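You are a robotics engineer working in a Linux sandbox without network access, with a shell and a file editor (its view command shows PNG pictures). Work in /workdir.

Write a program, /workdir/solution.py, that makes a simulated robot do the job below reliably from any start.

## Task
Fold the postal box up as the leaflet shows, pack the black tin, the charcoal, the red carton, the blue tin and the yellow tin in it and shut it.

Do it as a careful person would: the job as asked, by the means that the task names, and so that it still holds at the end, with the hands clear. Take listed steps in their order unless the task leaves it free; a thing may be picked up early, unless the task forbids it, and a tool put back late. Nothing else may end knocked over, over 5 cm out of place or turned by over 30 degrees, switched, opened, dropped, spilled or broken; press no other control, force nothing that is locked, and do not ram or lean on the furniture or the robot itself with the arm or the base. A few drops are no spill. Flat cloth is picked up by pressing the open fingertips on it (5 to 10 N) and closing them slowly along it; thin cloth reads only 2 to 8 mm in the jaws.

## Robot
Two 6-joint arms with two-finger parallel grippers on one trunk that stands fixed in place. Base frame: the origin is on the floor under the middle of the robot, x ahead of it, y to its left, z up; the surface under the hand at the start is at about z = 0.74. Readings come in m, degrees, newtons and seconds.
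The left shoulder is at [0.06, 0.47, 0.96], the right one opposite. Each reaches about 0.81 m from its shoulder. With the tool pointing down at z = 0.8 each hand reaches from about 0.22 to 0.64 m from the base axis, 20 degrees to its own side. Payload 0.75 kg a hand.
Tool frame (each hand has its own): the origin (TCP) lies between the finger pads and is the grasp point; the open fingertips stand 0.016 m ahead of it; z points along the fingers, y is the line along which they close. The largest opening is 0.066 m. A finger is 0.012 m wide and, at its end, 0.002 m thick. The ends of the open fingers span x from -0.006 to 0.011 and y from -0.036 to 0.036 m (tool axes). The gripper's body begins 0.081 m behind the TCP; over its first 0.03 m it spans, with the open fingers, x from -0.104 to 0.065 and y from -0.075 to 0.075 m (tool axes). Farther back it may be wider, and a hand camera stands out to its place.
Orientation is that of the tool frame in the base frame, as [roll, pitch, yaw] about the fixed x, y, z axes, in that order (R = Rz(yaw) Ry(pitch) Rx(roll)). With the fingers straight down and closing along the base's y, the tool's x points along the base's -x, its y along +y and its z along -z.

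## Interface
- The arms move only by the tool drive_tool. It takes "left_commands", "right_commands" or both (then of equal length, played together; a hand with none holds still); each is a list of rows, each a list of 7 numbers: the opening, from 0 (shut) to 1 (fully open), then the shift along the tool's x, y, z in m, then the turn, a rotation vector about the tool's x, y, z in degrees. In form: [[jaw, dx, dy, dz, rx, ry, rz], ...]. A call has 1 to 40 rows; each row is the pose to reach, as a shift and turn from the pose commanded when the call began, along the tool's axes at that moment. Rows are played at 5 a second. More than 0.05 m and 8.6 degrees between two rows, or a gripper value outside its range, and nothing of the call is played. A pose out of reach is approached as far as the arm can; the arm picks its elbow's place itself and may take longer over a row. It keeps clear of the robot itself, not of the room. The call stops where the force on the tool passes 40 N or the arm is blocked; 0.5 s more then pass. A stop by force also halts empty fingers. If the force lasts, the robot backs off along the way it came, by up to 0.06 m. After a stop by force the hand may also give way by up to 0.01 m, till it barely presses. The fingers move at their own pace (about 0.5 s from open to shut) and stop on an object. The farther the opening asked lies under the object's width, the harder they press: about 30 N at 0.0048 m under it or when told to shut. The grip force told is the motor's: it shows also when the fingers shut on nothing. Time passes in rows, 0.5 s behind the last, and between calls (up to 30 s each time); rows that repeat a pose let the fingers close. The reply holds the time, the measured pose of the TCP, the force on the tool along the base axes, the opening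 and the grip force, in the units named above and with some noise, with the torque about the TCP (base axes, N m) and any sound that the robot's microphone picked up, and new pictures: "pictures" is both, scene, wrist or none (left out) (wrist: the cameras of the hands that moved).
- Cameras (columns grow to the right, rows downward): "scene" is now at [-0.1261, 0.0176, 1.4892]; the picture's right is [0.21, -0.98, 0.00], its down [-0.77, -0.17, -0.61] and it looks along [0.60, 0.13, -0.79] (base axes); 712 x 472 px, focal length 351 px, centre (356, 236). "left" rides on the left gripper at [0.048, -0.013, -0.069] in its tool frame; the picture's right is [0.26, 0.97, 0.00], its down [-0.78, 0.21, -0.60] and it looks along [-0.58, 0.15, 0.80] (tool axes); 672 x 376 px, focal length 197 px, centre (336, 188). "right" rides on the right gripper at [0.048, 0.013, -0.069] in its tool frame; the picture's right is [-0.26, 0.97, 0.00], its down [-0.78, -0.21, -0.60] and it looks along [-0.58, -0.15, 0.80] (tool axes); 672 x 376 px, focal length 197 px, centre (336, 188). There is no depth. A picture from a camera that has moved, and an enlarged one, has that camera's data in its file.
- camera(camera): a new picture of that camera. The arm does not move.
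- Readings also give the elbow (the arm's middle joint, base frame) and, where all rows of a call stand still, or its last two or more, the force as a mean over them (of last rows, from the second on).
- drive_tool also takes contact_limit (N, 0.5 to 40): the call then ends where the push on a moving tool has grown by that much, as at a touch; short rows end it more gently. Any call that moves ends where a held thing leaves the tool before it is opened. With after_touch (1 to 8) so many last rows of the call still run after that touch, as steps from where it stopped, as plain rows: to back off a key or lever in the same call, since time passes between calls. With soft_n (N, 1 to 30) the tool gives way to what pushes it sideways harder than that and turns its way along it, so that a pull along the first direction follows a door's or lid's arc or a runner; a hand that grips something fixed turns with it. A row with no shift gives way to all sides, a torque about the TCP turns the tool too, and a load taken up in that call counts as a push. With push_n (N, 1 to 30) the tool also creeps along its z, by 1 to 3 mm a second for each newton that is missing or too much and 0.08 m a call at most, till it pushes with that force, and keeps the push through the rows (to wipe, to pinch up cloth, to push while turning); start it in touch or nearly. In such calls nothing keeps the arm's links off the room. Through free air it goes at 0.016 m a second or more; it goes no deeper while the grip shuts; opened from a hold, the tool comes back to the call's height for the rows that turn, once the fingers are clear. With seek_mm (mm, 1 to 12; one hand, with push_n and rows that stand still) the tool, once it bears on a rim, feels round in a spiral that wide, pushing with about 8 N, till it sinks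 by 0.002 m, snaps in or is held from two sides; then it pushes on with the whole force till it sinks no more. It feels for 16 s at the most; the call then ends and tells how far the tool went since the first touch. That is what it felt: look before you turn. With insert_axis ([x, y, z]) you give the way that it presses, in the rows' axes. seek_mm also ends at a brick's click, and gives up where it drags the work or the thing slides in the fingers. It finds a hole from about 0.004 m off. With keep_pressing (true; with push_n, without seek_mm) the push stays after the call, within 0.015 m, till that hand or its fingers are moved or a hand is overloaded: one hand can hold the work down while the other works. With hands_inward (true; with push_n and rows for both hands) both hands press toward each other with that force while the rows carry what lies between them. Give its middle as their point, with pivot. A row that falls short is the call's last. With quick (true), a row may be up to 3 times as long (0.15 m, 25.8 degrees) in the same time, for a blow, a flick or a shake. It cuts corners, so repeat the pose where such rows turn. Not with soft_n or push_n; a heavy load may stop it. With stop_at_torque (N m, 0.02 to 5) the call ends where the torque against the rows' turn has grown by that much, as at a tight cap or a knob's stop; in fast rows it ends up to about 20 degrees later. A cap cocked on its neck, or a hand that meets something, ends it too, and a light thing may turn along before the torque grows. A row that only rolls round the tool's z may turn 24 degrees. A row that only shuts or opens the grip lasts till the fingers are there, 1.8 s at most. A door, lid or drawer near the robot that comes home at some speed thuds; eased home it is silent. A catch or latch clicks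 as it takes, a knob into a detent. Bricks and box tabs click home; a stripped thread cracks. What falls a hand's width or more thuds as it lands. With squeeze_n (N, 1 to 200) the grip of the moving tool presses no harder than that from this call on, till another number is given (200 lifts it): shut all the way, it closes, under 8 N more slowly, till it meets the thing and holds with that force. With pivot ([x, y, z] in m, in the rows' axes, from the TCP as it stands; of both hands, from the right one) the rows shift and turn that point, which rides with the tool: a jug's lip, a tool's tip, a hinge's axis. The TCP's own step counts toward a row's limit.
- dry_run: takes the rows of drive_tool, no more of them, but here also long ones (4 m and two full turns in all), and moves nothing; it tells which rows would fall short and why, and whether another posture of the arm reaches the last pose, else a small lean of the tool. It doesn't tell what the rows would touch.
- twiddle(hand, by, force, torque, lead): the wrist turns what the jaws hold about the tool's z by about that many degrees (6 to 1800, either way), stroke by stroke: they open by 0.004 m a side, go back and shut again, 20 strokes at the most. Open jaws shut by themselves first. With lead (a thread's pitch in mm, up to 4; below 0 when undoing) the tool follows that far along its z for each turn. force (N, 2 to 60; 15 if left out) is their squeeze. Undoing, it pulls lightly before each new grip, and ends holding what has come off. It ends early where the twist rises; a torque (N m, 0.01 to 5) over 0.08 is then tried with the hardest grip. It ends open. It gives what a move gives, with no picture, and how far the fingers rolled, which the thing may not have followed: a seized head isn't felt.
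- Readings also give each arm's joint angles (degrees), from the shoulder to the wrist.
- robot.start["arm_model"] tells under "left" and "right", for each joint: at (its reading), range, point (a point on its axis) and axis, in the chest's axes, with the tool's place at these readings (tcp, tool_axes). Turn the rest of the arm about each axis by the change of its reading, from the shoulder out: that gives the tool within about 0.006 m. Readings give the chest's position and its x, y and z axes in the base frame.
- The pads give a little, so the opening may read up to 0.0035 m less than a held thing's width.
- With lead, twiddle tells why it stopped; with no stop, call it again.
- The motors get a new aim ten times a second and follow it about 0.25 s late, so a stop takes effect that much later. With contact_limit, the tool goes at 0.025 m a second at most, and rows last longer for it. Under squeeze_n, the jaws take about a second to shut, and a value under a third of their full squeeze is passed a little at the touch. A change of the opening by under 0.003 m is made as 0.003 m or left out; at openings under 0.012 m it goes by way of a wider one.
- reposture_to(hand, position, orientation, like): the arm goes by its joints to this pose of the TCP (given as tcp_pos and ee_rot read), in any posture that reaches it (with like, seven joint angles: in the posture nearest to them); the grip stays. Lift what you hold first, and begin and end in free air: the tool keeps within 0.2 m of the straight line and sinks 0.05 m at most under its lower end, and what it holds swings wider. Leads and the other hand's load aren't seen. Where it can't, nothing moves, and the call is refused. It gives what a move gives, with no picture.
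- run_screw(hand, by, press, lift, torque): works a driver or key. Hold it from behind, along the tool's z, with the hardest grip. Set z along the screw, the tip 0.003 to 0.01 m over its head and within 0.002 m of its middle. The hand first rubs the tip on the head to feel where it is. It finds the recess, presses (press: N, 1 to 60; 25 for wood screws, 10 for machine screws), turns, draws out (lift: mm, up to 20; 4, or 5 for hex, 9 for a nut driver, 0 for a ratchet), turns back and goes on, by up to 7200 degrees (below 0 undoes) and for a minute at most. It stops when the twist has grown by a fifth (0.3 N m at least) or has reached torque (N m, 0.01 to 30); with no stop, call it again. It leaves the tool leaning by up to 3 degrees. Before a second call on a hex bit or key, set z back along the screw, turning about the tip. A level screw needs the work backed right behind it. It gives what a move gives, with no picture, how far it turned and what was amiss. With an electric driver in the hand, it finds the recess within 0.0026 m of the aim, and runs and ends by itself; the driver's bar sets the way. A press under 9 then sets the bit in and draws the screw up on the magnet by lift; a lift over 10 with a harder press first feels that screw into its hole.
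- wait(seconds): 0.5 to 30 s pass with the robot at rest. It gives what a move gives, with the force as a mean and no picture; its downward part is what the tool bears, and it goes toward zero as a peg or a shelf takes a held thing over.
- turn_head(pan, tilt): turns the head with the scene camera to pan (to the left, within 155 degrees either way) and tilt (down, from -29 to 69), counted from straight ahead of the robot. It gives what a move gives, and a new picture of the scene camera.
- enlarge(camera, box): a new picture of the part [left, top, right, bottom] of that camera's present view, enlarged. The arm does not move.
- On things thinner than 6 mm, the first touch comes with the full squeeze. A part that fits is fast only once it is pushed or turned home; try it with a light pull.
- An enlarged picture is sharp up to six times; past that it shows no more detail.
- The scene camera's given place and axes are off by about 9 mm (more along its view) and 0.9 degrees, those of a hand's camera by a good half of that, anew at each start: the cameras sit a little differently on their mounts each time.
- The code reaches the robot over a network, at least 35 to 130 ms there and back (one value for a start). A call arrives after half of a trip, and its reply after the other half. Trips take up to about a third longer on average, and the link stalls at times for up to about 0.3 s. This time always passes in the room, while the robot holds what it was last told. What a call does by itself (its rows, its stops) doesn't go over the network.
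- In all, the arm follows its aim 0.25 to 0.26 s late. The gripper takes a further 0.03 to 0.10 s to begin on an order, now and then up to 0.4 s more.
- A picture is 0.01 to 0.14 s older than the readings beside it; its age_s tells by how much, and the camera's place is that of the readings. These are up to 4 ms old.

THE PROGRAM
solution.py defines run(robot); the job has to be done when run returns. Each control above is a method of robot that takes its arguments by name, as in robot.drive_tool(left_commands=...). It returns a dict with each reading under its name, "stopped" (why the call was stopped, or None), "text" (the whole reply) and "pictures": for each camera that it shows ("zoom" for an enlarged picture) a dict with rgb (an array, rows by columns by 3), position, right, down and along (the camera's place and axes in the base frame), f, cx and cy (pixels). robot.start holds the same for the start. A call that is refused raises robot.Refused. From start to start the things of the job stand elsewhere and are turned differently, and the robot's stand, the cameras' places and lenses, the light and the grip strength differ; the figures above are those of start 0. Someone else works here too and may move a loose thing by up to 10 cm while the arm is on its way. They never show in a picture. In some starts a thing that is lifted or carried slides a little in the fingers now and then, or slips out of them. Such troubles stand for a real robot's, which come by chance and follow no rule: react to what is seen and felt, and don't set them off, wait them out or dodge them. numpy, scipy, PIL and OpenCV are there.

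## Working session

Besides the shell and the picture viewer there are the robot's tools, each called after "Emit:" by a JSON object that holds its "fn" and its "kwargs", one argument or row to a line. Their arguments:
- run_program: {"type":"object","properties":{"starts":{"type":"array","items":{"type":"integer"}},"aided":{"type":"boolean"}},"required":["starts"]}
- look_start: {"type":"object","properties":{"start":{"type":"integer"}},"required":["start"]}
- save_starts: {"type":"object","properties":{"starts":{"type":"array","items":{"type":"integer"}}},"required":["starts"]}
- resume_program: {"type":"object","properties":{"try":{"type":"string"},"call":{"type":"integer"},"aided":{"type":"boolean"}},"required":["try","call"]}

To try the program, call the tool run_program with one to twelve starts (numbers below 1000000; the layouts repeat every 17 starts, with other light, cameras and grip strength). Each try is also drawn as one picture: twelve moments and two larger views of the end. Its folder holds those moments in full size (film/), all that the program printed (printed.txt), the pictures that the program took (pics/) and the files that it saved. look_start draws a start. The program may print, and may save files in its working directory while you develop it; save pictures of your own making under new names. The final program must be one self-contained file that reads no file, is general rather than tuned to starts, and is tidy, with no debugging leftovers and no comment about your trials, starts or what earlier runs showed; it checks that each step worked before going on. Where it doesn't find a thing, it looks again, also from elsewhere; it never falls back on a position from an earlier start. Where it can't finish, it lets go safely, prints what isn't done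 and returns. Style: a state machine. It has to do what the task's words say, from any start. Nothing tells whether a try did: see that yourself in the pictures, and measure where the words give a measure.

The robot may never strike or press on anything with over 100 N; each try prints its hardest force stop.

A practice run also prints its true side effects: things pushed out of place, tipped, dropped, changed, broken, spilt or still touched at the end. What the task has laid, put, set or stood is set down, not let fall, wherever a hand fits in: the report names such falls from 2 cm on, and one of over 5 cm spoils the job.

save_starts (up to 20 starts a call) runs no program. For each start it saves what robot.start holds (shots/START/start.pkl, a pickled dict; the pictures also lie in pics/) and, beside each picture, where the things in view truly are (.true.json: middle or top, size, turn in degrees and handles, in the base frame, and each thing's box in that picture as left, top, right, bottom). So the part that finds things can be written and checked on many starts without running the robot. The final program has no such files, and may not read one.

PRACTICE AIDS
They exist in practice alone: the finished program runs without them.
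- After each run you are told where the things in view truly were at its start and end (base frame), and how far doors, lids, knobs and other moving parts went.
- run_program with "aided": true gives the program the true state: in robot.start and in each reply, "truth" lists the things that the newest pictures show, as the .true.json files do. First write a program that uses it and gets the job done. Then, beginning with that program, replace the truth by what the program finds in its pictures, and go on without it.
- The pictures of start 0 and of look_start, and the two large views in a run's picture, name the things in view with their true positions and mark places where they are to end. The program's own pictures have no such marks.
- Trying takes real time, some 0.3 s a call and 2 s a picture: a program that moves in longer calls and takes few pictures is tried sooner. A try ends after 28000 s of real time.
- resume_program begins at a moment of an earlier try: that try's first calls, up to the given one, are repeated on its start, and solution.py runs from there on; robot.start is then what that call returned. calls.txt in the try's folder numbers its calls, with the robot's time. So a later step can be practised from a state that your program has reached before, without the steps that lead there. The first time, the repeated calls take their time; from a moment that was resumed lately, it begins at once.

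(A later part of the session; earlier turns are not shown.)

```bash
cd /workdir && cat src/j_pack.py src/k_shut.py src/l_move.py; cat dev/dbg.py; cat dev/lg.sh dev/pk.sh
```

```text
# ------------------------------------------------------------------- packing
# The left hand grips each good across its width and sets it down in its place, where the wings and the flap pass it.

CARRY_LEVEL = TABLE + 0.066
RELEASE = 0.006
WALLS = [name for name in PANELS if name != 'floor']
SLOT_SHIFTS = [(x, y) for x in (0, -0.002, 0.002, -0.004, 0.004, -0.007, 0.007) for y in (0, -0.004)]
LEANS = 0, -6, -12, -17, 8
ROUND_GRIPS = (0, 0), (8, 0), (14, 0), (19, 0)
LONG_GRIPS = (0, 0), (10, 0), (20, 0), (26, 0.006), (30, 0.01), (30, 0.018), (35, 0.01), (25, 0.024), (35, 0.02)

# How the hand stands at a good: pitched along it, shifted from its middle, leaning across it, and open wider by the gap.
Grip = namedtuple('Grip', 'good flip pitch offset lean gap')


@cache
def hand_wires(opening):
    """Points close together on the edges of the fingers and of the hand, in the tool's frame."""
    h = np.arange(0, 0.09, 0.003)
    fingers = [TIP + np.column_stack([a * (0.006 + 0.3 * h), b * (opening / 2 + thick), -h])
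               for a in (-1, 1) for b in (-1, 1) for thick in (0.09 * h, np.minimum(0.002 + 0.47 * h, 0.037))]
    return np.vstack(fingers + [np.linspace(p, (0, 0, -0.085), 24) for p in HAND_BODY[:len(HAND_CORNERS) + 2]])


def grip_ways(grip):
    """The open fingers over a good and round it. A good that is held off its middle may swing down, so it goes higher."""
    good = grip.good
    opening = min(OPEN, good.width + grip.gap)
    height = 0.003 + 0.006 * sin(grip.pitch) + 0.4 * opening * abs(sin(grip.lean))
    low = tip_way(good(0, -grip.offset, height), tool_axes(good.x, grip.lean, grip.pitch), opening)._replace(picking=True)
    return [shifted(low, (max(0.02, CARRY_LEVEL - good['z']) + 1.4 * grip.offset) * Z), low]


def hand_fits(box, goods, grip):
    """Whether there is room for the hand in this grip between the box's walls and these goods."""
    low = grip_ways(grip)[1]
    points = low.p + hand_wires(low.opening) @ (low.R @ grip.flip).T
    return all(good.distance(points).min() > 0.0015 for good in goods) and box.distance(points, WALLS).min() > 0.0015


def slot_of(box, good, shift=(0, 0), heading=0):
    return good.at(box(*np.add(good.kind.slot, shift), CARD)).but({'yaw': box['yaw'] + heading})


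def in_place(box, good):
    """Whether a good lies on the floor, near its place and clear of the walls."""
    x, y, _ = box.local(good.pieces()[0]).T
    return (np.linalg.norm(good.centre - slot_of(box, good).centre) < 0.014
            and np.abs(x).max() < 0.084 and -0.066 < y.min() and y.max() < 0.078)


def carried(good, box, goal):
    """A good as it lies once the box, with what is in it, has been moved to the goal."""
    if not box.holds(good):
        return good
    return good.at(goal(*box.local(good.centre))).but({'yaw': good['yaw'] + goal['yaw'] - box['yaw']})


def ways_to_take(rig, good, others):
    """The grips with which a good can be picked up where it lies."""
    yaws = (180, 200, 160, 220, 135, 250, 110) if good.round else [90 + (good['yaw'] - 90) % 180 + a for a in (0, 180)]
    for lean, (pitch, offset), flip in itertools.product(LEANS, ROUND_GRIPS if good.round else LONG_GRIPS, FLIPS):
        grips = (Grip(good.but({'yaw': yaw}), flip, pitch, offset, lean, gap)
                 for gap in (0.02, 0.012, 0.006) if gap * abs(lean) < 0.21 for yaw in yaws)
        yield from itertools.islice((grip for grip in grips if rig.left.strain(grip_ways(grip)[::-1], flip) <= 0
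                                     and hand_fits(rig.box, others, grip)), 1)


def ways_to_pack(rig, good):
    """Pairs of grips that take a good and set it down among the others, the plainest first."""
    others, pairs = [other for other in rig.goods.values() if other is not good], []
    inside = [other for other in others if rig.box.holds(other)]
    changes = sorted((np.abs(shift).sum() / 0.003 + abs(lean) / 10 + abs(heading) / 15, shift, lean, heading)
                     for shift in SLOT_SHIFTS for lean in (0, -3, -5, 3)
                     for heading in ((0, 15, 30, -15, -30) if good.round else (0,)))
    for take in ways_to_take(rig, good, others):
        awkward = take.offset / 0.003 + take.pitch / 15 + abs(take.lean) / 6 + (0.02 - take.gap) / 0.005
        puts = ((cost, take._replace(good=slot_of(rig.box, good, shift, heading), lean=take.lean + lean, gap=RELEASE))
                for cost, shift, lean, heading in changes)
        pairs += itertools.islice(((awkward + cost, take, put) for cost, put in puts if hand_fits(rig.box, inside, put)), 4)
    return [pair[1:] for pair in sorted(pairs, key=lambda pair: pair[0])]


def plan_good(pairs, rig, box):
    for take, put in pairs:
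        put = put._replace(good=carried(put.good, rig.box, box))
        above, (over, down) = grip_ways(take)[0], grip_ways(put)
        if all(rig.left.strain(ways, take.flip) <= 0 for ways in ([down], [above, *between(above, over, 6)])):
            return take, put
    raise Setback('a place in the box is out of reach')


def reach_for(arm, take):
    above = grip_ways(take)[0]
    higher = shifted(above, 0.025 * Z)
    arm.jump(higher if arm.strain([higher], take.flip) <= 0 else above, flip=take.flip)
    arm.move(arm.way._replace(opening=above.opening), above, above, above, step=0.02)


def grip_good(arm, take):
    good, low = take.good, grip_ways(take)[1]
    arm.lower(shifted(low, (good.height - 0.011) * Z))
    arm.lower(low)
    arm.grip(0, 5)
    show(arm, 'gripped')
    if not 0.014 < arm.opening < good.width + 0.008:
        raise Setback(f'the fingers missed the {good.name}')


def carry_good(arm, take, put):
    above, over = (grip_ways(grip)[0]._replace(opening=0) for grip in (take, put))
    with holding(arm):
        arm.move(above, over, over, over, step=0.02, carrying=True)
    show(arm, 'over')


def set_down(arm, put):
    held = arm.opening
    over, down = (way._replace(opening=0) for way in grip_ways(put))
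    with holding(arm):
        for height in (0.034, 0.011):
            arm.lower(shifted(down, height * Z), carrying=True)
        arm.move(*[shifted(down, -0.002 * Z)] * 2, step=0.004, carrying=True)
    show(arm, 'set')
    arm.move(down)
    arm.grip(held + RELEASE + 0.002)
    arm.shift(0.02 * Z, step=0.007)
    arm.move(over._replace(opening=arm.way.opening))


@contextmanager
def holding(arm):
    """Watch over a carried thing. Once it has slipped out, the hand's way back is straight up."""
    held = arm.opening
    try:
        yield
    finally:
        if arm.opening < held - 0.004:
            arm.rig.trail = [{arm: [shifted(arm.here, max(0, CARRY_LEVEL + 0.03 - arm.tip()[2]) * Z), arm.here]}]
            raise Setback('it slipped from the fingers')


# ------------------------------------------------------------------ shutting
# The right hand pushes the lid over, then bears on it with one finger and backs the box with the other,
# while a finger of the left hand pushes the flap in behind the front wall.

def on_lid(box, x, along, lid, back=90):
    """A spot on the outside of the lid, and the lid's inward normal."""
    lidded = box.but({'back': back, 'lid': lid})
    return lidded.on('lid', x, LID_Y + along, -CARD / 2), lidded.frame('lid')[0][:, 2]


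def swing_ways(box, x, pitch):
    """The shut fingers swing the lid up and forward, and open."""
    ways = []
    for back, lid, along, lean, opening, force in (
            (box['back'] - 14, box['lid'], 0.07, 62, 0, 0), (box['back'], box['lid'], 0.07, 62, 0, 0),
            (62, 15, 0.07, 60, 0, 1.5), (78, 19, 0.068, 57, 0, 2.5), (90, 25, 0.065, 52, 0, 4),
            (90, 38, 0.061, 44, 0, 5), (90, 43, 0.059, 38, OPEN, 5)):
        spot, normal = on_lid(box, x, along, lid, back)
        ways.append(tip_way(spot, tool_axes(-box.y, lean, pitch), opening, 1, force * normal))
    return [shifted(ways[0], 0.05 * box.y), *ways]


def clamp_way(box, x, pitch, lid, force=5, backing=0):
    """The front finger on the lid and the other one behind the back wall."""
    spot, normal = on_lid(box, x, 0.058, lid)
    lean = math.degrees(math.acos((box(0, HALF_Y + 0.0025) - spot) @ box.y / OPEN))
    return tip_way(spot, tool_axes(-box.y, lean, pitch), OPEN, 1, force * normal - backing * box.y)


def flap_way(box, heading, lid, flap, force=0):
    tucked = box.but({'back': 90, 'lid': lid, 'flap': flap})
    return tip_way(tucked.on('flap', 0, FLAP_Y + 0.027, -CARD / 2), tool_axes(turn(Z, heading) @ box.y, 50), 0, 0,
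                   force * tucked.frame('flap')[0][:, 2])


def stop_ways(box, heading):
    """The shut fingers in front of the front wall, to keep the box from sliding."""
    low = tip_way(box(0, -HALF_Y - 0.003, 0.028), tool_axes(turn(Z, heading) @ box.y, 50), 0)
    return [shifted(low, -0.04 * box.y + 0.04 * Z), shifted(low, -0.03 * box.y), low]


def plan_shut(rig, box):
    left, right = rig.left, rig.right
    for heading, left_flip in itertools.product((0, 12, 24), FLIPS):
        pushing = stop_ways(box, heading) + [flap_way(box, heading, 70, a, 7) for a in (30, 106)]
        if left.strain(pushing, left_flip, NOBODY) <= 0:
            beside = left.body_along(pushing[-1:], left_flip)
            for x, pitch, flip in itertools.product((0, -0.04, 0.03), (0, 10, -10, 16), FLIPS):
                ways = swing_ways(box, x, pitch) + [clamp_way(box, x, pitch, a, 12) for a in (52, 70, 90)]
                if right.strain(ways, flip, beside) <= 0:
                    return heading, left_flip, x, pitch, flip
    raise Setback('the lid is out of reach')


def shut_lid(rig, heading, left_flip, x, pitch, flip):
    left, right, box = rig.left, rig.right, rig.box
    stop, swing = stop_ways(box, heading), swing_ways(box, x, pitch)

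    def clamp(*a):
        return clamp_way(box, x, pitch, *a)

    def push(*a):
        return flap_way(box, heading, *a)

    left.jump(stop[0], flip=left_flip)
    left.move(stop[0], *stop, step=0.015)
    right.jump(swing[0], flip=flip)
    right.move(swing[0], swing[0], *swing[:-1], step=0.012)
    show(right, 'swung')
    right.move(swing[-1], swing[-1], twist=0.7)
    show(right, 'opened')
    right.move(*[clamp(a) for a in steps(48, 70, 2)], clamp(70))
    show(right, 'clamped')
    left.move(stop[1], shifted(push(70, 30), -0.03 * box.y - 0.02 * Z), shifted(push(70, 30), -0.01 * box.y), push(70, 30), step=0.015)
    show(left, 'before')
    shares = np.linspace(0, 1, 8)
    rig.follow({left: [push(70, a) for a in (40, 50, 58)] + [push(70, 62 + 44 * k, 7 * k) for k in (*shares, 1, 1)],
                right: [clamp(70)] * 3 + [clamp(70, 5 + 2 * k, 5 * k) for k in shares]})
    show(left, 'pushed'); show(right, 'pushed', False)
    rig.follow({left: [push(min(a, 77), 106 - 0.6 * (a - 70), 7) for a in steps(70, 81, 1)],
                right: [clamp(a, 7 + 0.4 * (a - 70), 5) for a in (*steps(70, 81, 1), 81, 81)]})
    show(left, 'in'); show(right, 'in', False)
    rig.follow({left: [shifted(left.way._replace(wrench=NO_WRENCH), k * (0.4 * Z - box.y)) for k in (0.003, 0.012, 0.03, 0.05)],
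                right: [clamp(81, 11, b) for b in (2, 0)]})
    show(right, 'left gone')
    right.move(*[clamp(a, 12) for a in steps(81, 88, 1.5)])
    rig.call('wait', seconds=7)
    show(right, 'down')
    right.move(clamp(90, 0), shifted(clamp(90, 0), 0.006 * Z + 0.006 * box.y), shifted(clamp(90, 0), 0.07 * Z + 0.04 * box.y), step=0.015)


# ------------------------------------------------------------ moving the box
# Each fold is within the arms' reach only at some places, so the right hand slides the box there first.

PLACES = np.array(list(itertools.product(np.arange(0.33, 0.5, 0.0125), np.arange(-0.3, 0, 0.008), range(150, 211, 6))))

# Where a step is best done; how near the box may come to other things there, and how far it may overhang the table.
Place = namedtuple('Place', 'x y yaw margin overhang', defaults=[0.008, 0.004])


def overhang(rig, box):
    return rig.table.edge - box.place('floor', PANELS['floor'].outline)[:, 0].min()


def slide(box, goal):
    """The box at small steps on its way to another place."""
    change = {'x': goal['x'] - box['x'], 'y': goal['y'] - box['y'], 'yaw': wrap(goal['yaw'] - box['yaw'])}
    size = max(math.hypot(change['x'], change['y']) / 0.01, abs(change['yaw']) / 3, 1)
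    return [box.but({name: box[name] + t * d for name, d in change.items()}) for t in steps(0, 1, 1 / size)]


def drag_way(box, y, force=0):
    return tip_way(box(0, y, CARD), tool_axes(box.y), 0, force=-force * Z)


def carry_by_side(rig, goal, *grasp):
    arm, box = rig.right, rig.box
    take_side(arm, box, *grasp, [hold_way(goal, *grasp)])
    arm.move(*[hold_way(b, *grasp) for b in slide(box, goal)])
    leave_side(arm)


def carry_by_ear(rig, goal, s, pitch):
    arm, box = rig.right, rig.box
    ways = [wrench_way(b, s, pitch, box['side', s]) for b in slide(box, goal)]
    take_ear(arm, box, s, pitch, ways[-1:])
    arm.move(*ways)
    leave_ear(arm)


def drag(rig, goal, y):
    """Slide the blank, without turning it, under the tips of the shut fingers."""
    arm, box = rig.right, rig.box
    anchor(arm, [shifted(drag_way(box, y), h * Z) for h in (0.07, 0.009)] + [drag_way(box, y, 9)], None)
    arm.move(*[shifted(arm.way, b.centre - box.centre) for b in slide(box, goal)])
    lift_anchor(arm)


def plan_move(rig, box, goal):
    """The way to move the box, and its arguments: by a standing side, by a raised ear, or by the floor."""
    ends = box, goal
    for s, y, pitch in itertools.product((NEAR, FAR), (0.03, -0.03), (0, 15, 30)):
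        if box['side', s] > 70 and rig.right.can([hold_way(b, s, y, pitch, rise=h) for b in ends for h in (0, 0.065)]):
            return carry_by_side, s, y, pitch
    for s, pitch in itertools.product((NEAR, FAR), WRENCH_PITCHES):
        if (box['side', s] < 42 and box['ear', s, BACK] > 15
                and rig.right.can([way for b in ends for way in wrench_ways(b, s, pitch)[:2]])):
            return carry_by_ear, s, pitch
    for y in (0.04, 0.0) if abs(wrap(goal['yaw'] - box['yaw'])) < 0.1 and box['front'] < 30 else ():
        if rig.right.can([shifted(drag_way(b, y, 9), h * Z) for b in ends for h in (0, 0.07)]):
            return drag, y
    raise Setback('the box offers no hold')


def choose_place(rig, liked, plan):
    """The free place nearest to the liked one at which a plan can be made, and how to get the box there."""
    box = rig.box
    outline = box.local(np.vstack([box.place(name, rim[0][::2]) for name, rim in RIMS.items()]))

    def room(b):
        return min(rig.gap(b.place('floor', outline)) - liked.margin, liked.overhang - overhang(rig, b))

    def works(b):
        with suppress(Setback):
            return plan(rig, b)

    turnable = any(box['side', s] > 70 or box['side', s] < 42 and box['ear', s, BACK] > 15 for s in (NEAR, FAR))
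    places = PLACES if turnable else np.unique(PLACES * (1, 1, 0) + (0, 0, box['yaw'] % 360), axis=0)
    places = places[np.argsort(np.linalg.norm((places - liked[:3]) / (0.01, 0.015, 4), axis=1))]
    least, fallback, tried = min(-0.004, room(box) - 0.002), None, 0
    for goal in (box.but(dict(zip(('x', 'y', 'yaw'), place))) for place in places):
        if room(goal) < 0:
            continue
        tried += 1
        if tried > (60 if fallback else 1200):
            break
        if works(goal) and min(map(room, slide(box, goal))) >= least:
            with suppress(Setback):
                move = goal, *plan_move(rig, box, goal)
                fallback = fallback or move
                if all(works(goal.but({'x': goal['x'] + dx, 'y': goal['y'] + dy}))
                       for dx, dy in ((0.005, -0.004), (-0.005, 0.004), (0.004, 0.005), (-0.004, -0.005))):
                    return move
    if fallback is None:
        raise Setback('there is no room for the next fold')
    return fallback
import pickle,base64,zlib,time,builtins
np.set_printoptions(precision=4, suppress=True, linewidth=200)
ANG={}; VERBOSE=set(); CUR=['']
_log=[]
def log(*a):
    with open('log.txt','a') as f: builtins.print(*a,file=f)
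def print(*a): log(*a)
def say(*a): log(*a); builtins.print(*a)
def short(n):
    return n if isinstance(n,str) else n[0]+('N' if n[1]>0 else 'F')+('' if len(n)<3 else 'b' if n[2]>0 else 'f')
TN={'front wall':'front','wall top':'top','inner wall':'inner','back wall':'back','lid':'lid','lid flap':'flap'}
for _s,_w in ((1,'right'),(-1,'left')):
    TN.update({f'{_w} side':('side',_s),f'{_w} front ear':('ear',_s,-1),f'{_w} back ear':('ear',_s,1),f'{_w} lid wing':('wing',_s)})
def _note(self,name,reply):
    self.calls=getattr(self,'calls',0)+1
    for l in reply['text'].split('\n'):
        if l and not l.startswith(('clock','left_','right_','chest','head pan','left joints allow','right joints allow','stops so far','taken')) and 'of its own' not in l: log(f'   [{self.calls}] TEXT',l[:200])
    if 'truth' in reply and reply.get('pictures'):
        T=reply['truth']; T=T['things'] if isinstance(T,dict) else T; self.T={t['name']:t for t in T}
Rig.note=_note
def told(rig,tag,est=None):
    out=[]; T=getattr(rig,'T',{})
    if 'postal box' in T:
        t=T['postal box']; out.append(f"true {t['centre'][:2]} {t['yaw']:.0f}"+(f" TILT {t['tilt']} z {t['centre'][2]}" if t['tilt'] else ''))
    if est is not None: out.append(f"est {est.centre[:2].round(3)} {wrap(est['yaw']):.1f}")
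    now={TN[n[11:]]:t['now'] for n,t in T.items() if n[11:] in TN and 'now' in t}
    for n in PANELS:
        changed=n in now and abs(now[n]-ANG.get(n,0))>0.9; e=est[n] if est is not None else None
        if changed: ANG[n]=now[n]
        if changed or (e is not None and abs(e-ANG.get(('e',n),0))>1.5): out.append(f"{short(n)}={now.get(n,'')}"+(f"/{e:.0f}" if e is not None else '')); ANG['e',n]=e if e is not None else ANG.get(('e',n),0)
    log(f"[{rig.calls}] {tag} t={rig.readings['clock']}",', '.join(out))
_survey=Sight.survey
def survey(self,*a):
    b=_survey(self,*a); told(self.rig,'  survey',b); return b
Sight.survey=survey
_find_good=Sight.find_good
def find_good(self,good,view):
    _find_good(self,good,view); rig=self.rig; g=rig.goods[good.name]; t=getattr(rig,'T',{}).get(g.name)
    if np.linalg.norm(g.centre-good.centre)<0.001 and not rig.box.holds(g): return
    log(f"   {g.name} {'in box '+str((rig.box.local(g.centre)*1000).round()) if rig.box.holds(g) else g.centre.round(3)} yaw {wrap(g['yaw']-rig.box['yaw']*rig.box.holds(g)):.0f}",
        '' if t is None else f"err {((g.centre-t['centre'])*1000).round(1)} {(g['yaw']-t['yaw']+45)%90-45:.0f} tilt {t['tilt']}")
    return g
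Sight.find_good=find_good
def plain(v):
    if isinstance(v,(Box,Good)): return ('@'+type(v).__name__,v.values)
    if isinstance(v,Way): return ('@Way',tuple(v))
    if isinstance(v,Table): return ('@Table',v.__dict__)
    if isinstance(v,Step): return None
    if isinstance(v,Counter): return ('@Counter',dict(v))
    if type(v) is dict: return {k:plain(x) for k,x in v.items()}
    if type(v) is list: return [plain(x) for x in v]
    return v
def rich(v):
    if type(v) is tuple and len(v)==2 and isinstance(v[0],str) and v[0][0]=='@':
        if v[0]=='@Table': t=Table.__new__(Table); t.__dict__.update(v[1]); t.height=np.where(t.height<0.05,Table.LOW,t.height); return t
        return Way(*v[1]) if v[0]=='@Way' else {'@Box':Box,'@Good':Good,'@Counter':Counter}[v[0]](v[1])
    if type(v) is dict: return {k:rich(x) for k,x in v.items()}
    if type(v) is list: return [rich(x) for x in v]
    return v
def _plain(o,skip): return {k:plain(v) for k,v in o.__dict__.items() if k not in skip}
def checkpoint(job,tag):
    rig=job.rig; w=job.sight.whole
    d=dict(job=_plain(job,('rig','sight')),rig=_plain(rig,('robot','left','right','readings','T','trail')),left=_plain(rig.left,('rig',)),right=_plain(rig.right,('rig',)),
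           readings={k:v for k,v in rig.readings.items() if k not in('pictures','truth','text')},pose=job.sight.pose,grey=job.sight.grey,whole=None if w is None else (w.eye,w.R,w.f,w.middle,w.rgb.shape),ANG=ANG)
    pickle.dump(d,open(f'ck_{rig.calls:04d}_{tag}.pkl','wb'))
def restore(job,d):
    rig=job.rig
    for o,k in ((job,'job'),(rig,'rig'),(rig.left,'left'),(rig.right,'right')): o.__dict__.update(rich(d[k]))
    rig.readings=d['readings']; job.sight.pose=d['pose']; job.sight.grey=d['grey']; ANG.update(d['ANG'])
    w=job.sight.whole=View.__new__(View); w.eye,w.R,w.f,w.middle,shape=d['whole']; w.rgb=np.zeros(shape,np.float32)
class _Start:
    def __init__(s,robot,d): s.r=robot; s.start=d['readings']
    def __getattr__(s,k): return getattr(s.r,k)
def begin(robot):
    if not RESUME: return Job(robot)
    d=pickle.loads(zlib.decompress(base64.b64decode(RESUME))); job=Job(_Start(robot,d)); restore(job,d); return job
def truth(rig,tag='',*names):
    rig.call('enlarge',camera='scene',box=[150,100,600,400]); T=getattr(rig,'T',{})
    got={TN[k[11:]]:t['now'] for k,t in T.items() if k[11:] in TN and 'now' in t}; t=T.get('postal box')
    if 'pack' in CUR[0] and CUR[0][9:] in T:
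        g=T[CUR[0][9:]]; log('      TRUE good-tip',((np.array(g['centre'])-rig.left.tip())*1000).round(),g['yaw'],'tilt',g['tilt']); return
    log(f'   [{rig.calls}] TRUE',tag,f"{t['centre']} {t['yaw']:.0f} tilt {t['tilt']}" if t else '',' '.join(f"{short(n)}={a}" for n,a in got.items() if abs(a)>1.5 or n in names))
    return got
def show(arm,tag='',T=True):
    h=arm.here; log('    ',tag,arm.hand[0],'err',np.round((h.p-arm.way.p)*1000,1),np.round(to_rotvec(h.R@arm.way.R.T),1),'F',arm.reading('contact_force'),'w',arm.opening,arm.reading('gripper_force'))
    if T and any(v in CUR[0] for v in VERBOSE): truth(arm.rig)
class Halt(Exception): pass
def watched(job,stop=None,most=99):
    """log each state, checkpoint before each decision; stop before the step whose name holds `stop`"""
    job.bad=[]
    def wrapped(name):
        fn=getattr(Job,name)
        def state(self):
            step=self.step.name if self.step and name in ('fold','move_box','pack','reach') else ''
            if step: CUR[0]=step if name!='move_box' else 'move'
            if stop and stop in step: raise Halt(step)
            if name=='decide': checkpoint(self,'decide')
            t0=time.process_time()
            if step or name in ('recover','give_up'): log(f'[{getattr(self.rig,"calls",0)}] == {name} {step}')
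            try: return fn(self)
            except Setback as e:
                import traceback
                BAD.append(f'{name} {step}: {str(e)[:70]}'); log('   SETBACK',e,[f'{f.name}:{f.lineno}' for f in traceback.extract_tb(e.__traceback__)[-4:]])
                if len(BAD)>most: raise Halt('too many setbacks')
                raise
            finally:
                if time.process_time()-t0>6: log(f'   cpu {time.process_time()-t0:.0f}s in {name}')
        return state
    for name in STATES: setattr(job,name,partial(wrapped(name),job))
    return job
BAD=[]; STATES='find_box measure_arms look decide fold move_box check_goods plan_packing reach pack recover give_up'.split()
def drive(robot,stop=None,most=99,first=None):
    import traceback
    job=watched(begin(robot),stop,most); d=job.__dict__
    global _plain
    old=_plain
    _plain=lambda o,skip: old(o,(*skip,*STATES,'bad','plan'))
    try: job.run(first or ('decide' if RESUME else 'find_box'))
    except Halt as e: say('halted',e)
    except Exception as e: say('FAILED',repr(e)[:300],[f'{f.name}:{f.lineno}' for f in traceback.extract_tb(e.__traceback__)[-6:]])
    say(f"calls {job.rig.calls} t={job.rig.readings['clock']:.0f} last: {job.step and job.step.name}; again:",{k:v for k,v in job.tries.items() if v>1 and k[0]!='look'})
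    for b in BAD[:8]: builtins.print('  ',b)
    return job
def guarded(fn):
    def run(robot):
        import traceback
        try: fn(robot)
        except Exception as e:
            say('FAILED',repr(e)[:300],[f'{f.name}:{f.lineno}' for f in traceback.extract_tb(e.__traceback__)[-5:]])
    return run
#!/bin/bash
d=$(ls -d /workdir/runs/${1:-}* | tail -1); echo $d
sed -E 's/ (earNb|earFb|earNf|earFf|sideN|sideF)=8[0-9.]+//g; s/ +/ /g' $d/log.txt | cut -c1-${2:-170}
for d in /workdir/runs/$1*; do echo "== $d"; grep -E 'at hand|TRUE good|== reach|SETBACK|in box' $d/log.txt | sed -n '/== reach/,$p' | sed -E "s/ +/ /g; s/\['.*//; s/TRUE good-tip/T/; s/== reach pack the//; s/at hand/H/; s/\. / /g; s/\.\]/]/g; s/\[ /[/g; s/ tilt 0//; s/err.*//" | awk '/^\[[0-9]+\]/ {printf "\n"} / in box/ {k=$1 $2; if (seen[k]==$0) next; seen[k]=$0} {printf "%s;", $0}' | cut -c1-${2:-300}; echo; done
```

Emit:
{"fn": "run_program", "kwargs": {
  "starts": [52,40,41,44,47,49],
  "aided": true
}}

```text
start 52: the program ran to its end; ended at 1058 s after 599 calls; force stops 0; side effects: none; picture: runs/088_start52/film.png
truly, at the start (base frame, m): postal box middle [0.39, -0.136, 0.741], turned 177.0 degrees; black tin middle [0.525, 0.187, 0.758], turned -83.0 degrees; postal box inside top [0.39, -0.138, 0.743], turned 177.0 degrees; charcoal middle [0.45, 0.187, 0.758], turned -90.0 degrees; red carton middle [0.385, 0.186, 0.757], turned -97.0 degrees; blue tin middle [0.32, 0.222, 0.758], turned -90.0 degrees; yellow tin middle [0.29, 0.152, 0.758], turned -90.0 degrees; order board middle [0.405, 0.187, 0.744], turned -90.0 degrees; picture ledge middle [0.455, 0.322, 0.748], turned 0.0 degrees; top rail middle [0.3, 0.4, 0.746], turned -90.0 degrees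; easel upright middle [0.456, 0.413, 0.749], turned -90.0 degrees; postal box inner wall middle [0.399, 0.024, 0.741], turned to 0.0 degrees (shut 90.0, open 0.0); postal box right side middle [0.269, -0.129, 0.741], turned to 0.0 degrees (shut 90.0, open 0.0); postal box right front ear middle [0.276, -0.022, 0.741], turned to -0.0 degrees (shut 90.0, open 0.0); postal box wall top middle [0.398, -0.003, 0.741], turned to -0.0 degrees (shut 90.0, open 0.0); easel foot middle [0.45, 0.47, 0.766], turned -90.0 degrees
truly, at the end (base frame, m): postal box middle [0.358, -0.033, 0.741], turned -173.0 degrees; black tin middle [0.358, -0.062, 0.753], turned -83.0 degrees; postal box inside top [0.358, -0.035, 0.743], turned -173.0 degrees; charcoal middle [0.416, -0.049, 0.753], turned -83.0 degrees; red carton middle [0.304, -0.059, 0.752], turned -84.0 degrees; blue tin middle [0.36, 0.009, 0.753], turned -83.0 degrees; yellow tin middle [0.305, 0.002, 0.753], turned -83.0 degrees; folded yellow painting shirt middle [0.41, -0.575, 0.771], turned -89.0 degrees; top rail middle [0.3, 0.4, 0.746], turned -90.0 degrees; ledge peg middle [0.284, 0.54, 0.747], turned -90.0 degrees; folded yellow painting shirt middle [0.42, -0.571, 0.75], turned -91.0 degrees; wing nut middle [0.285, 0.592, 0.749], turned -90.0 degrees; easel foot middle [0.45, 0.47, 0.766], turned -90.0 degrees; easel upright middle [0.456, 0.413, 0.749], turned -90.0 degrees; wing nut middle [0.285, 0.658, 0.749], turned -90.0 degrees; weighted easel sole middle [0.435, 0.625, 0.754], turned -90.0 degrees
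truly, parts that move: postal box inner wall turns from 90 (shut) to 0 (open) degrees: 0 at the start, 0 to 109.6 on the way, 84.3 at the end; postal box right side turns from 90 (shut) to 0 (open) degrees: 0 at the start, -0.7 to 151.4 on the way, 90.2 at the end; postal box right front ear turns from 90 (shut) to 0 (open) degrees: -0 at the start, -39.8 to 146.4 on the way, 89.6 at the end; postal box wall top turns from 90 (shut) to 0 (open) degrees: -0 at the start, -0.3 to 97 on the way, 94.8 at the end; postal box lid flap turns from 90 (shut) to 0 (open) degrees: 0 at the start, -18.1 to 117.3 on the way, 86.7 at the end; postal box right lid wing turns from 90 (shut) to 0 (open) degrees: 0 at the start, -0.4 to 149 on the way, 87.9 at the end; postal box left back ear turns from 90 (shut) to 0 (open) degrees: 0 at the start, -29.6 to 151.2 on the way, 89.5 at the end; postal box back wall turns from 90 (shut) to 0 (open) degrees: -0 at the start, -0.8 to 90.5 on the way, 87.4 at the end
calls 598 t=1058 last: shut the lid; again: {'press the tabs home': 2, 'pack the black tin': 2, 'bring the box to the goods': 7, 'pack the charcoal': 2}
   reach pack the charcoal: the charcoal is not where it was

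start 40: the program ran to its end; ended at 1027 s after 576 calls; force stops 0; side effects: none; picture: runs/088_start40/film.png
truly, at the start (base frame, m): postal box middle [0.453, -0.114, 0.741], turned -178.0 degrees; black tin middle [0.543, 0.149, 0.758], turned -82.0 degrees; postal box inside top [0.453, -0.115, 0.743], turned -178.0 degrees; charcoal middle [0.468, 0.147, 0.758], turned -89.0 degrees; red carton middle [0.403, 0.146, 0.757], turned -96.0 degrees; blue tin middle [0.338, 0.181, 0.758], turned -89.0 degrees; yellow tin middle [0.309, 0.11, 0.758], turned -89.0 degrees; picture ledge middle [0.505, 0.272, 0.748], turned 0.0 degrees; top rail middle [0.35, 0.35, 0.746], turned -90.0 degrees; order board middle [0.423, 0.146, 0.744], turned -89.0 degrees; easel upright middle [0.505, 0.363, 0.749], turned -90.0 degrees; easel foot middle [0.5, 0.42, 0.766], turned -90.0 degrees; postal box inner wall middle [0.446, 0.046, 0.741], turned to 0.0 degrees (shut 90.0, open 0.0); postal box right side middle [0.332, -0.119, 0.741], turned to 0.0 degrees (shut 90.0, open 0.0); postal box right front ear middle [0.328, -0.011, 0.741], turned to -0.0 degrees (shut 90.0, open 0.0); ledge peg middle [0.333, 0.49, 0.747], turned -90.0 degrees
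truly, at the end (base frame, m): postal box middle [0.354, -0.038, 0.741], turned -175.0 degrees; black tin middle [0.354, -0.064, 0.753], turned -85.0 degrees; postal box inside top [0.354, -0.04, 0.743], turned -175.0 degrees; charcoal middle [0.411, -0.057, 0.753], turned -84.0 degrees; red carton middle [0.301, -0.069, 0.752], turned -85.0 degrees; blue tin middle [0.357, 0.006, 0.753], turned -84.0 degrees; yellow tin middle [0.302, -0.001, 0.753], turned -84.0 degrees; ledge peg middle [0.333, 0.49, 0.747], turned -90.0 degrees; wing nut middle [0.335, 0.542, 0.749], turned -90.0 degrees; top rail middle [0.35, 0.35, 0.746], turned -90.0 degrees; folded yellow painting shirt middle [0.46, -0.625, 0.771], turned -89.0 degrees; wing nut middle [0.335, 0.608, 0.749], turned -90.0 degrees; folded yellow painting shirt middle [0.47, -0.62, 0.75], turned -91.0 degrees; ledge peg middle [0.333, 0.66, 0.747], turned -90.0 degrees; easel foot middle [0.5, 0.42, 0.766], turned -90.0 degrees; weighted easel sole middle [0.485, 0.575, 0.754], turned -90.0 degrees
truly, parts that move: postal box inner wall turns from 90 (shut) to 0 (open) degrees: 0 at the start, 0 to 110.1 on the way, 84.7 at the end; postal box right side turns from 90 (shut) to 0 (open) degrees: 0 at the start, -1.1 to 150.1 on the way, 89.8 at the end; postal box right front ear turns from 90 (shut) to 0 (open) degrees: -0 at the start, -34.9 to 147.3 on the way, 89.6 at the end; postal box lid flap turns from 90 (shut) to 0 (open) degrees: 0 at the start, -18.1 to 117.5 on the way, 86.6 at the end; postal box left back ear turns from 90 (shut) to 0 (open) degrees: 0 at the start, -32.4 to 153.8 on the way, 90 at the end; postal box back wall turns from 90 (shut) to 0 (open) degrees: -0 at the start, -1.2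 to 90.5 on the way, 87.4 at the end; postal box left lid wing turns from 90 (shut) to 0 (open) degrees: 0 at the start, -0.3 to 151.6 on the way, 89.6 at the end; postal box lid turns from 90 (shut) to 0 (open) degrees: 0 at the start, -0.5 to 93 on the way, 93 at the end
calls 576 t=1027 last: shut the lid; again: {'press the tabs home': 2, 'pack the black tin': 2, 'bring the box to the goods': 6}

start 41: the program ran to its end; ended at 1002 s after 564 calls; force stops 0; side effects: none; picture: runs/088_start41/film.png
truly, at the start (base frame, m): postal box middle [0.452, -0.181, 0.741], turned 162.0 degrees; black tin middle [0.55, 0.144, 0.758], turned -78.0 degrees; postal box inside top [0.451, -0.182, 0.743], turned 162.0 degrees; charcoal middle [0.475, 0.138, 0.758], turned -86.0 degrees; red carton middle [0.41, 0.132, 0.757], turned -92.0 degrees; blue tin middle [0.343, 0.162, 0.758], turned -85.0 degrees; yellow tin middle [0.319, 0.09, 0.758], turned -85.0 degrees; postal box right side middle [0.337, -0.143, 0.741], turned to 0.0 degrees (shut 90.0, open 0.0); postal box right front ear middle [0.37, -0.041, 0.741], turned to -0.0 degrees (shut 90.0, open 0.0); postal box right back ear middle [0.305, -0.244, 0.741], turned to 0.0 degrees (shut 90.0, open 0.0); postal box front wall middle [0.484, -0.08, 0.741], turned to -0.0 degrees (shut 90.0, open 0.0); postal box wall top middle [0.493, -0.054, 0.741], turned to -0.0 degrees (shut 90.0, open 0.0); postal box inner wall middle [0.501, -0.029, 0.741], turned to 0.0 degrees (shut 90.0, open 0.0); postal box back wall middle [0.419, -0.281, 0.741], turned to -0.0 degrees (shut 90.0, open 0.0); order board middle [0.43, 0.134, 0.744], turned -85.0 degrees; top rail middle [0.35,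 0.35, 0.746], turned -90.0 degrees
truly, at the end (base frame, m): postal box middle [0.355, -0.044, 0.741], turned -173.0 degrees; black tin middle [0.356, -0.07, 0.753], turned -83.0 degrees; postal box inside top [0.355, -0.045, 0.743], turned -173.0 degrees; charcoal middle [0.413, -0.059, 0.753], turned -83.0 degrees; red carton middle [0.304, -0.077, 0.752], turned -83.0 degrees; blue tin middle [0.356, 0.0, 0.753], turned -77.0 degrees; yellow tin middle [0.301, -0.008, 0.753], turned -77.0 degrees; ledge peg middle [0.333, 0.49, 0.747], turned -90.0 degrees; wing nut middle [0.335, 0.542, 0.749], turned -90.0 degrees; top rail middle [0.35, 0.35, 0.746], turned -90.0 degrees; folded yellow painting shirt middle [0.46, -0.626, 0.771], turned -88.0 degrees; wing nut middle [0.335, 0.608, 0.749], turned -90.0 degrees; folded yellow painting shirt middle [0.47, -0.621, 0.75], turned -91.0 degrees; easel foot middle [0.5, 0.42, 0.766], turned -90.0 degrees; ledge peg middle [0.333, 0.66, 0.747], turned -90.0 degrees; easel upright middle [0.505, 0.363, 0.749], turned -90.0 degrees
truly, parts that move: postal box right side turns from 90 (shut) to 0 (open) degrees: 0 at the start, -0.5 to 150.1 on the way, 89.8 at the end; postal box right front ear turns from 90 (shut) to 0 (open) degrees: -0 at the start, -35 to 146.8 on the way, 89.6 at the end; postal box right back ear turns from 90 (shut) to 0 (open) degrees: 0 at the start, -36.4 to 154.2 on the way, 90 at the end; postal box front wall turns from 90 (shut) to 0 (open) degrees: -0 at the start, -2.3 to 90.8 on the way, 89.4 at the end; postal box wall top turns from 90 (shut) to 0 (open) degrees: -0 at the start, -0.3 to 97 on the way, 92.4 at the end; postal box inner wall turns from 90 (shut) to 0 (open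) degrees: 0 at the start, 0 to 117 on the way, 86.8 at the end; postal box back wall turns from 90 (shut) to 0 (open) degrees: -0 at the start, -1.3 to 90.5 on the way, 87.4 at the end; postal box lid flap turns from 90 (shut) to 0 (open) degrees: 0 at the start, -17.7 to 118.6 on the way, 86.4 at the end
calls 564 t=1002 last: shut the lid; again: {'press the tabs home': 2, 'pack the black tin': 2, 'bring the box to the goods': 6}

start 44: the program ran to its end; ended at 1017 s after 572 calls; force stops 0; side effects: none; picture: runs/088_start44/film.png
truly, at the start (base frame, m): postal box middle [0.38, -0.167, 0.741], turned -176.0 degrees; black tin middle [0.521, 0.119, 0.758], turned -92.0 degrees; postal box inside top [0.38, -0.169, 0.743], turned -176.0 degrees; charcoal middle [0.447, 0.13, 0.758], turned -99.0 degrees; red carton middle [0.383, 0.14, 0.757], turned -106.0 degrees; blue tin middle [0.324, 0.186, 0.758], turned -99.0 degrees; yellow tin middle [0.284, 0.121, 0.758], turned -99.0 degrees; postal box right front ear middle [0.252, -0.068, 0.741], turned to -0.0 degrees (shut 90.0, open 0.0); postal box right side middle [0.259, -0.175, 0.741], turned to 0.0 degrees (shut 90.0, open 0.0); postal box front wall middle [0.373, -0.062, 0.741], turned to -0.0 degrees (shut 90.0, open 0.0); postal box wall top middle [0.371, -0.035, 0.741], turned to -0.0 degrees (shut 90.0, open 0.0); postal box inner wall middle [0.369, -0.008, 0.741], turned to -0.0 degrees (shut 90.0, open 0.0); order board middle [0.403, 0.137, 0.744], turned -99.0 degrees; postal box right back ear middle [0.266, -0.28, 0.741], turned to 0.0 degrees (shut 90.0, open 0.0); postal box back wall middle [0.387, -0.273, 0.741], turned to -0.0 degrees (shut 90.0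, open 0.0); top rail middle [0.3, 0.35, 0.746], turned -90.0 degrees
truly, at the end (base frame, m): postal box middle [0.357, -0.042, 0.741], turned -174.0 degrees; black tin middle [0.359, -0.073, 0.753], turned -84.0 degrees; charcoal middle [0.416, -0.061, 0.753], turned -85.0 degrees; red carton middle [0.305, -0.075, 0.752], turned -84.0 degrees; blue tin middle [0.361, 0.001, 0.753], turned -93.0 degrees; yellow tin middle [0.307, -0.006, 0.753], turned -93.0 degrees; ledge peg middle [0.284, 0.49, 0.747], turned -90.0 degrees; wing nut middle [0.285, 0.542, 0.749], turned -90.0 degrees; folded yellow painting shirt middle [0.41, -0.625, 0.771], turned -89.0 degrees; top rail middle [0.3, 0.35, 0.746], turned -90.0 degrees; folded yellow painting shirt middle [0.42, -0.621, 0.75], turned -91.0 degrees; easel foot middle [0.45, 0.42, 0.766], turned -90.0 degrees; wing nut middle [0.285, 0.608, 0.749], turned -90.0 degrees; weighted easel sole middle [0.435, 0.575, 0.754], turned -90.0 degrees; easel upright middle [0.456, 0.363, 0.749], turned -90.0 degrees; ledge peg middle [0.284, 0.66, 0.747], turned -90.0 degrees
truly, parts that move: postal box right front ear turns from 90 (shut) to 0 (open) degrees: -0 at the start, -35.5 to 146.2 on the way, 89.6 at the end; postal box right side turns from 90 (shut) to 0 (open) degrees: 0 at the start, -0.5 to 150.3 on the way, 89.8 at the end; postal box front wall turns from 90 (shut) to 0 (open) degrees: -0 at the start, -1.8 to 90.5 on the way, 89.4 at the end; postal box wall top turns from 90 (shut) to 0 (open) degrees: -0 at the start, -0.3 to 96.9 on the way, 94.5 at the end; postal box inner wall turns from 90 (shut) to 0 (open) degrees: -0 at the start, -0 to 110.3 on the way, 84.6 at the end; postal box right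 back ear turns from 90 (shut) to 0 (open) degrees: 0 at the start, -36.8 to 154.4 on the way, 89.5 at the end; postal box back wall turns from 90 (shut) to 0 (open) degrees: -0 at the start, -0.8 to 90.5 on the way, 87.5 at the end; postal box lid flap turns from 90 (shut) to 0 (open) degrees: 0 at the start, -18.3 to 118.2 on the way, 85.6 at the end
calls 572 t=1017 last: shut the lid; again: {'press the tabs home': 2, 'pack the black tin': 2, 'bring the box to the goods': 6}

start 47: the program ran to its end; ended at 1033 s after 567 calls; force stops 0; side effects: none; picture: runs/088_start47/film.png
truly, at the start (base frame, m): postal box middle [0.405, -0.183, 0.741], turned -156.0 degrees; black tin middle [0.552, 0.141, 0.758], turned -82.0 degrees; postal box inside top [0.405, -0.184, 0.743], turned -156.0 degrees; charcoal middle [0.477, 0.14, 0.758], turned -90.0 degrees; red carton middle [0.412, 0.139, 0.757], turned -96.0 degrees; blue tin middle [0.346, 0.173, 0.758], turned -89.0 degrees; yellow tin middle [0.318, 0.103, 0.758], turned -89.0 degrees; postal box front wall middle [0.362, -0.086, 0.741], turned to -0.0 degrees (shut 90.0, open 0.0); postal box wall top middle [0.351, -0.061, 0.741], turned to -0.0 degrees (shut 90.0, open 0.0); postal box right front ear middle [0.251, -0.133, 0.741], turned to -0.0 degrees (shut 90.0, open 0.0); postal box inner wall middle [0.34, -0.036, 0.741], turned to 0.0 degrees (shut 90.0, open 0.0); postal box right side middle [0.294, -0.231, 0.741], turned to 0.0 degrees (shut 90.0, open 0.0); postal box left front ear middle [0.472, -0.036, 0.741], turned to -0.0 degrees (shut 90.0, open 0.0); postal box left side middle [0.515, -0.134, 0.741], turned to 0.0 degrees (shut 90.0, open 0.0);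 postal box back wall middle [0.447, -0.279, 0.741], turned to -0.0 degrees (shut 90.0, open 0.0); postal box right back ear middle [0.337, -0.327, 0.741], turned to 0.0 degrees (shut 90.0, open 0.0)
truly, at the end (base frame, m): postal box middle [0.356, -0.038, 0.741], turned -174.0 degrees; black tin middle [0.355, -0.065, 0.753], turned -84.0 degrees; postal box inside top [0.356, -0.039, 0.743], turned -174.0 degrees; charcoal middle [0.411, -0.056, 0.753], turned -86.0 degrees; red carton middle [0.302, -0.072, 0.752], turned -85.0 degrees; blue tin middle [0.358, 0.006, 0.753], turned -85.0 degrees; yellow tin middle [0.302, -0.001, 0.753], turned -84.0 degrees; ledge peg middle [0.334, 0.49, 0.747], turned -90.0 degrees; wing nut middle [0.335, 0.542, 0.749], turned -90.0 degrees; top rail middle [0.35, 0.35, 0.746], turned -90.0 degrees; folded yellow painting shirt middle [0.46, -0.625, 0.771], turned -89.0 degrees; wing nut middle [0.335, 0.608, 0.749], turned -90.0 degrees; folded yellow painting shirt middle [0.47, -0.621, 0.75], turned -91.0 degrees; ledge peg middle [0.334, 0.66, 0.747], turned -90.0 degrees; easel foot middle [0.5, 0.42, 0.766], turned -90.0 degrees; weighted easel sole middle [0.485, 0.575, 0.754], turned -90.0 degrees
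truly, parts that move: postal box front wall turns from 90 (shut) to 0 (open) degrees: -0 at the start, -1.3 to 90.6 on the way, 89.4 at the end; postal box wall top turns from 90 (shut) to 0 (open) degrees: -0 at the start, -0.3 to 97 on the way, 93.4 at the end; postal box right front ear turns from 90 (shut) to 0 (open) degrees: -0 at the start, -14.7 to 147 on the way, 89.6 at the end; postal box inner wall turns from 90 (shut) to 0 (open) degrees: 0 at the start, 0 to 110.9 on the way, 85.7 at the end; postal box right side turns from 90 (shut) to 0 (open) degrees: 0 at the start, -0.8 to 141.2 on the way, 89.7 at the end; postal box left front ear turns from 90 (shut) to 0 (open) degrees: -0 at the start, -27.5 to 145 on the way, 89.6 at the end; postal box left side turns from 90 (shut) to 0 (open) degrees: 0 at the start, -0.4 to 147.7 on the way, 90.1 at the end; postal box back wall turns from 90 (shut) to 0 (open) degrees: -0 at the start, -0.8 to 90.5 on the way, 87.5 at the end
calls 567 t=1032 last: shut the lid; again: {'press the tabs home': 2, 'pack the black tin': 2, 'bring the box to the goods': 6}

start 49: the program ran to its end; ended at 1018 s after 564 calls; force stops 0; side effects: none; picture: runs/088_start49/film.png
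truly, at the start (base frame, m): postal box middle [0.428, -0.114, 0.741], turned 179.0 degrees; black tin middle [0.551, 0.138, 0.758], turned -85.0 degrees; postal box inside top [0.428, -0.116, 0.743], turned 179.0 degrees; charcoal middle [0.476, 0.141, 0.758], turned -92.0 degrees; red carton middle [0.411, 0.143, 0.757], turned -99.0 degrees; blue tin middle [0.348, 0.181, 0.758], turned -92.0 degrees; yellow tin middle [0.315, 0.112, 0.758], turned -92.0 degrees; postal box right side middle [0.307, -0.111, 0.741], turned to 0.0 degrees (shut 90.0, open 0.0); postal box right back ear middle [0.305, -0.217, 0.741], turned to 0.0 degrees (shut 90.0, open 0.0); postal box back wall middle [0.425, -0.22, 0.741], turned to -0.0 degrees (shut 90.0, open 0.0); postal box right front ear middle [0.309, -0.004, 0.741], turned to -0.0 degrees (shut 90.0, open 0.0); postal box front wall middle [0.43, -0.008, 0.741], turned to -0.0 degrees (shut 90.0, open 0.0); postal box wall top middle [0.43, 0.019, 0.741], turned to -0.0 degrees (shut 90.0, open 0.0); order board middle [0.431, 0.142, 0.744], turned -92.0 degrees; postal box right lid wing middle [0.313, -0.321, 0.741], turned to 0.0 degrees (shut 90.0, open 0.0); postal box inner wall middle [0.431, 0.046, 0.741], turned to 0.0 degrees (shut 90.0, open 0.0)
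truly, at the end (base frame, m): postal box middle [0.368, -0.039, 0.741], turned -175.0 degrees; black tin middle [0.368, -0.067, 0.753], turned -85.0 degrees; postal box inside top [0.368, -0.041, 0.743], turned -175.0 degrees; charcoal middle [0.426, -0.054, 0.753], turned -85.0 degrees; red carton middle [0.316, -0.07, 0.752], turned -85.0 degrees; blue tin middle [0.372, 0.003, 0.753], turned -87.0 degrees; yellow tin middle [0.318, -0.004, 0.753], turned -87.0 degrees; ledge peg middle [0.334, 0.49, 0.747], turned -90.0 degrees; wing nut middle [0.335, 0.542, 0.749], turned -90.0 degrees; top rail middle [0.35, 0.35, 0.746], turned -90.0 degrees; folded yellow painting shirt middle [0.46, -0.625, 0.771], turned -89.0 degrees; wing nut middle [0.335, 0.608, 0.749], turned -90.0 degrees; folded yellow painting shirt middle [0.47, -0.621, 0.75], turned -91.0 degrees; easel foot middle [0.5, 0.42, 0.766], turned -90.0 degrees; ledge peg middle [0.334, 0.66, 0.747], turned -90.0 degrees; weighted easel sole middle [0.485, 0.575, 0.754], turned -90.0 degrees
truly, parts that move: postal box right side turns from 90 (shut) to 0 (open) degrees: 0 at the start, -0.9 to 150.1 on the way, 89.7 at the end; postal box right back ear turns from 90 (shut) to 0 (open) degrees: 0 at the start, -36.2 to 154.5 on the way, 89.5 at the end; postal box back wall turns from 90 (shut) to 0 (open) degrees: -0 at the start, -1.2 to 90.5 on the way, 87.5 at the end; postal box right front ear turns from 90 (shut) to 0 (open) degrees: -0 at the start, -34.9 to 147.4 on the way, 89.6 at the end; postal box front wall turns from 90 (shut) to 0 (open) degrees: -0 at the start, -1.9 to 90.5 on the way, 89.4 at the end; postal box wall top turns from 90 (shut) to 0 (open) degrees: -0 at the start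, -0.3 to 97 on the way, 94.3 at the end; postal box right lid wing turns from 90 (shut) to 0 (open) degrees: 0 at the start, 0 to 152.4 on the way, 90.1 at the end; postal box inner wall turns from 90 (shut) to 0 (open) degrees: 0 at the start, 0 to 108.9 on the way, 84.9 at the end
calls 564 t=1018 last: shut the lid; again: {'press the tabs home': 2, 'pack the black tin': 2, 'bring the box to the goods': 6}
```

```bash
cd /workdir; cp -r src /tmp/src_088; mkdir -p bak; cp -r src bak/src_088; grep -h "at hand same" runs/088*/log.txt | cut -c1-90; for d in runs/088*; do echo $d; grep -A12 '== fold press' $d/log.txt | grep -E 'TRUE|survey' | sed -E 's/ +/ /g' | grep -oE '(top|inner)=[0-9./]+' | tr '\n' ' '; echo; done
```

```text
     at hand same 0.89 (10, 0, 0, 0.02) 0
     at hand same 0.86 (20, 0, 0, 0.02) -3
     at hand same 0.83 (10, 0, 0, 0.02) 3
     at hand same 0.97 (0, 0, 0, 0.02) 0
     at hand same 0.93 (0, 0, 0, 0.02) 0
     at hand same 0.9 (10, 0, 0, 0.02) 0
     at hand same 0.8 (20, 0, 0, 0.02) -5
     at hand same 0.72 (10, 0, 0, 0.02) 3
     at hand same 0.97 (0, 0, 0, 0.02) 0
     at hand same 0.91 (0, 0, 0, 0.02) 3
     at hand same 0.83 (10, 0, 0, 0.02) 0
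     at hand same 0.86 (20, 0, 0, 0.02) -5
     at hand same 0.75 (10, 0, 0, 0.02) 3
     at hand same 0.95 (0, 0, 0, 0.02) 0
     at hand same 0.83 (0, 0, 0, 0.02) 0
     at hand same 0.91 (10, 0, 0, 0.02) 0
     at hand same 0.86 (20, 0, 0, 0.02) -3
     at hand same 0.92 (0, 0, 0, 0.02) 0
     at hand same 0.97 (0, 0, 0, 0.02) 0
     at hand same 0.88 (0, 0, 0, 0.02) 0
     at hand same 0.87 (10, 0, 0, 0.02) 0
     at hand same 0.71 (25, 0.024, 0, 0.02) -5
     at hand same 0.67 (10, 0, 0, 0.02) 3
     at hand same 0.91 (0, 0, 0, 0.02) 0
     at hand same 0.78 (0, 0, 0, 0.02) 3
     at hand same 0.89 (10, 0, 0, 0.02) 0
     at hand same 0.83 (10, 0, 0, 0.02) -3
     at hand same 0.7 (0, 0, 0, 0.02) 3
     at hand same 0.98 (0, 0, 0, 0.02) 0
     at hand same 0.91 (0, 0, 0, 0.02) 3
runs/088_start40
top=94.8 inner=84.3 top=94.7 inner=84.4 
runs/088_start41
top=93.8 inner=86.1 top=95.0 inner=85.5 
runs/088_start44
top=94.9 inner=84.2 top=94.3 inner=84.8 
runs/088_start47
top=93.6 inner=85.5 top=94.4 inner=84.8 
runs/088_start49
top=94.6 inner=84.6 top=94.5 inner=84.7 
runs/088_start52
top=95.0 inner=84.1 top=95.0 inner=84.2 
```

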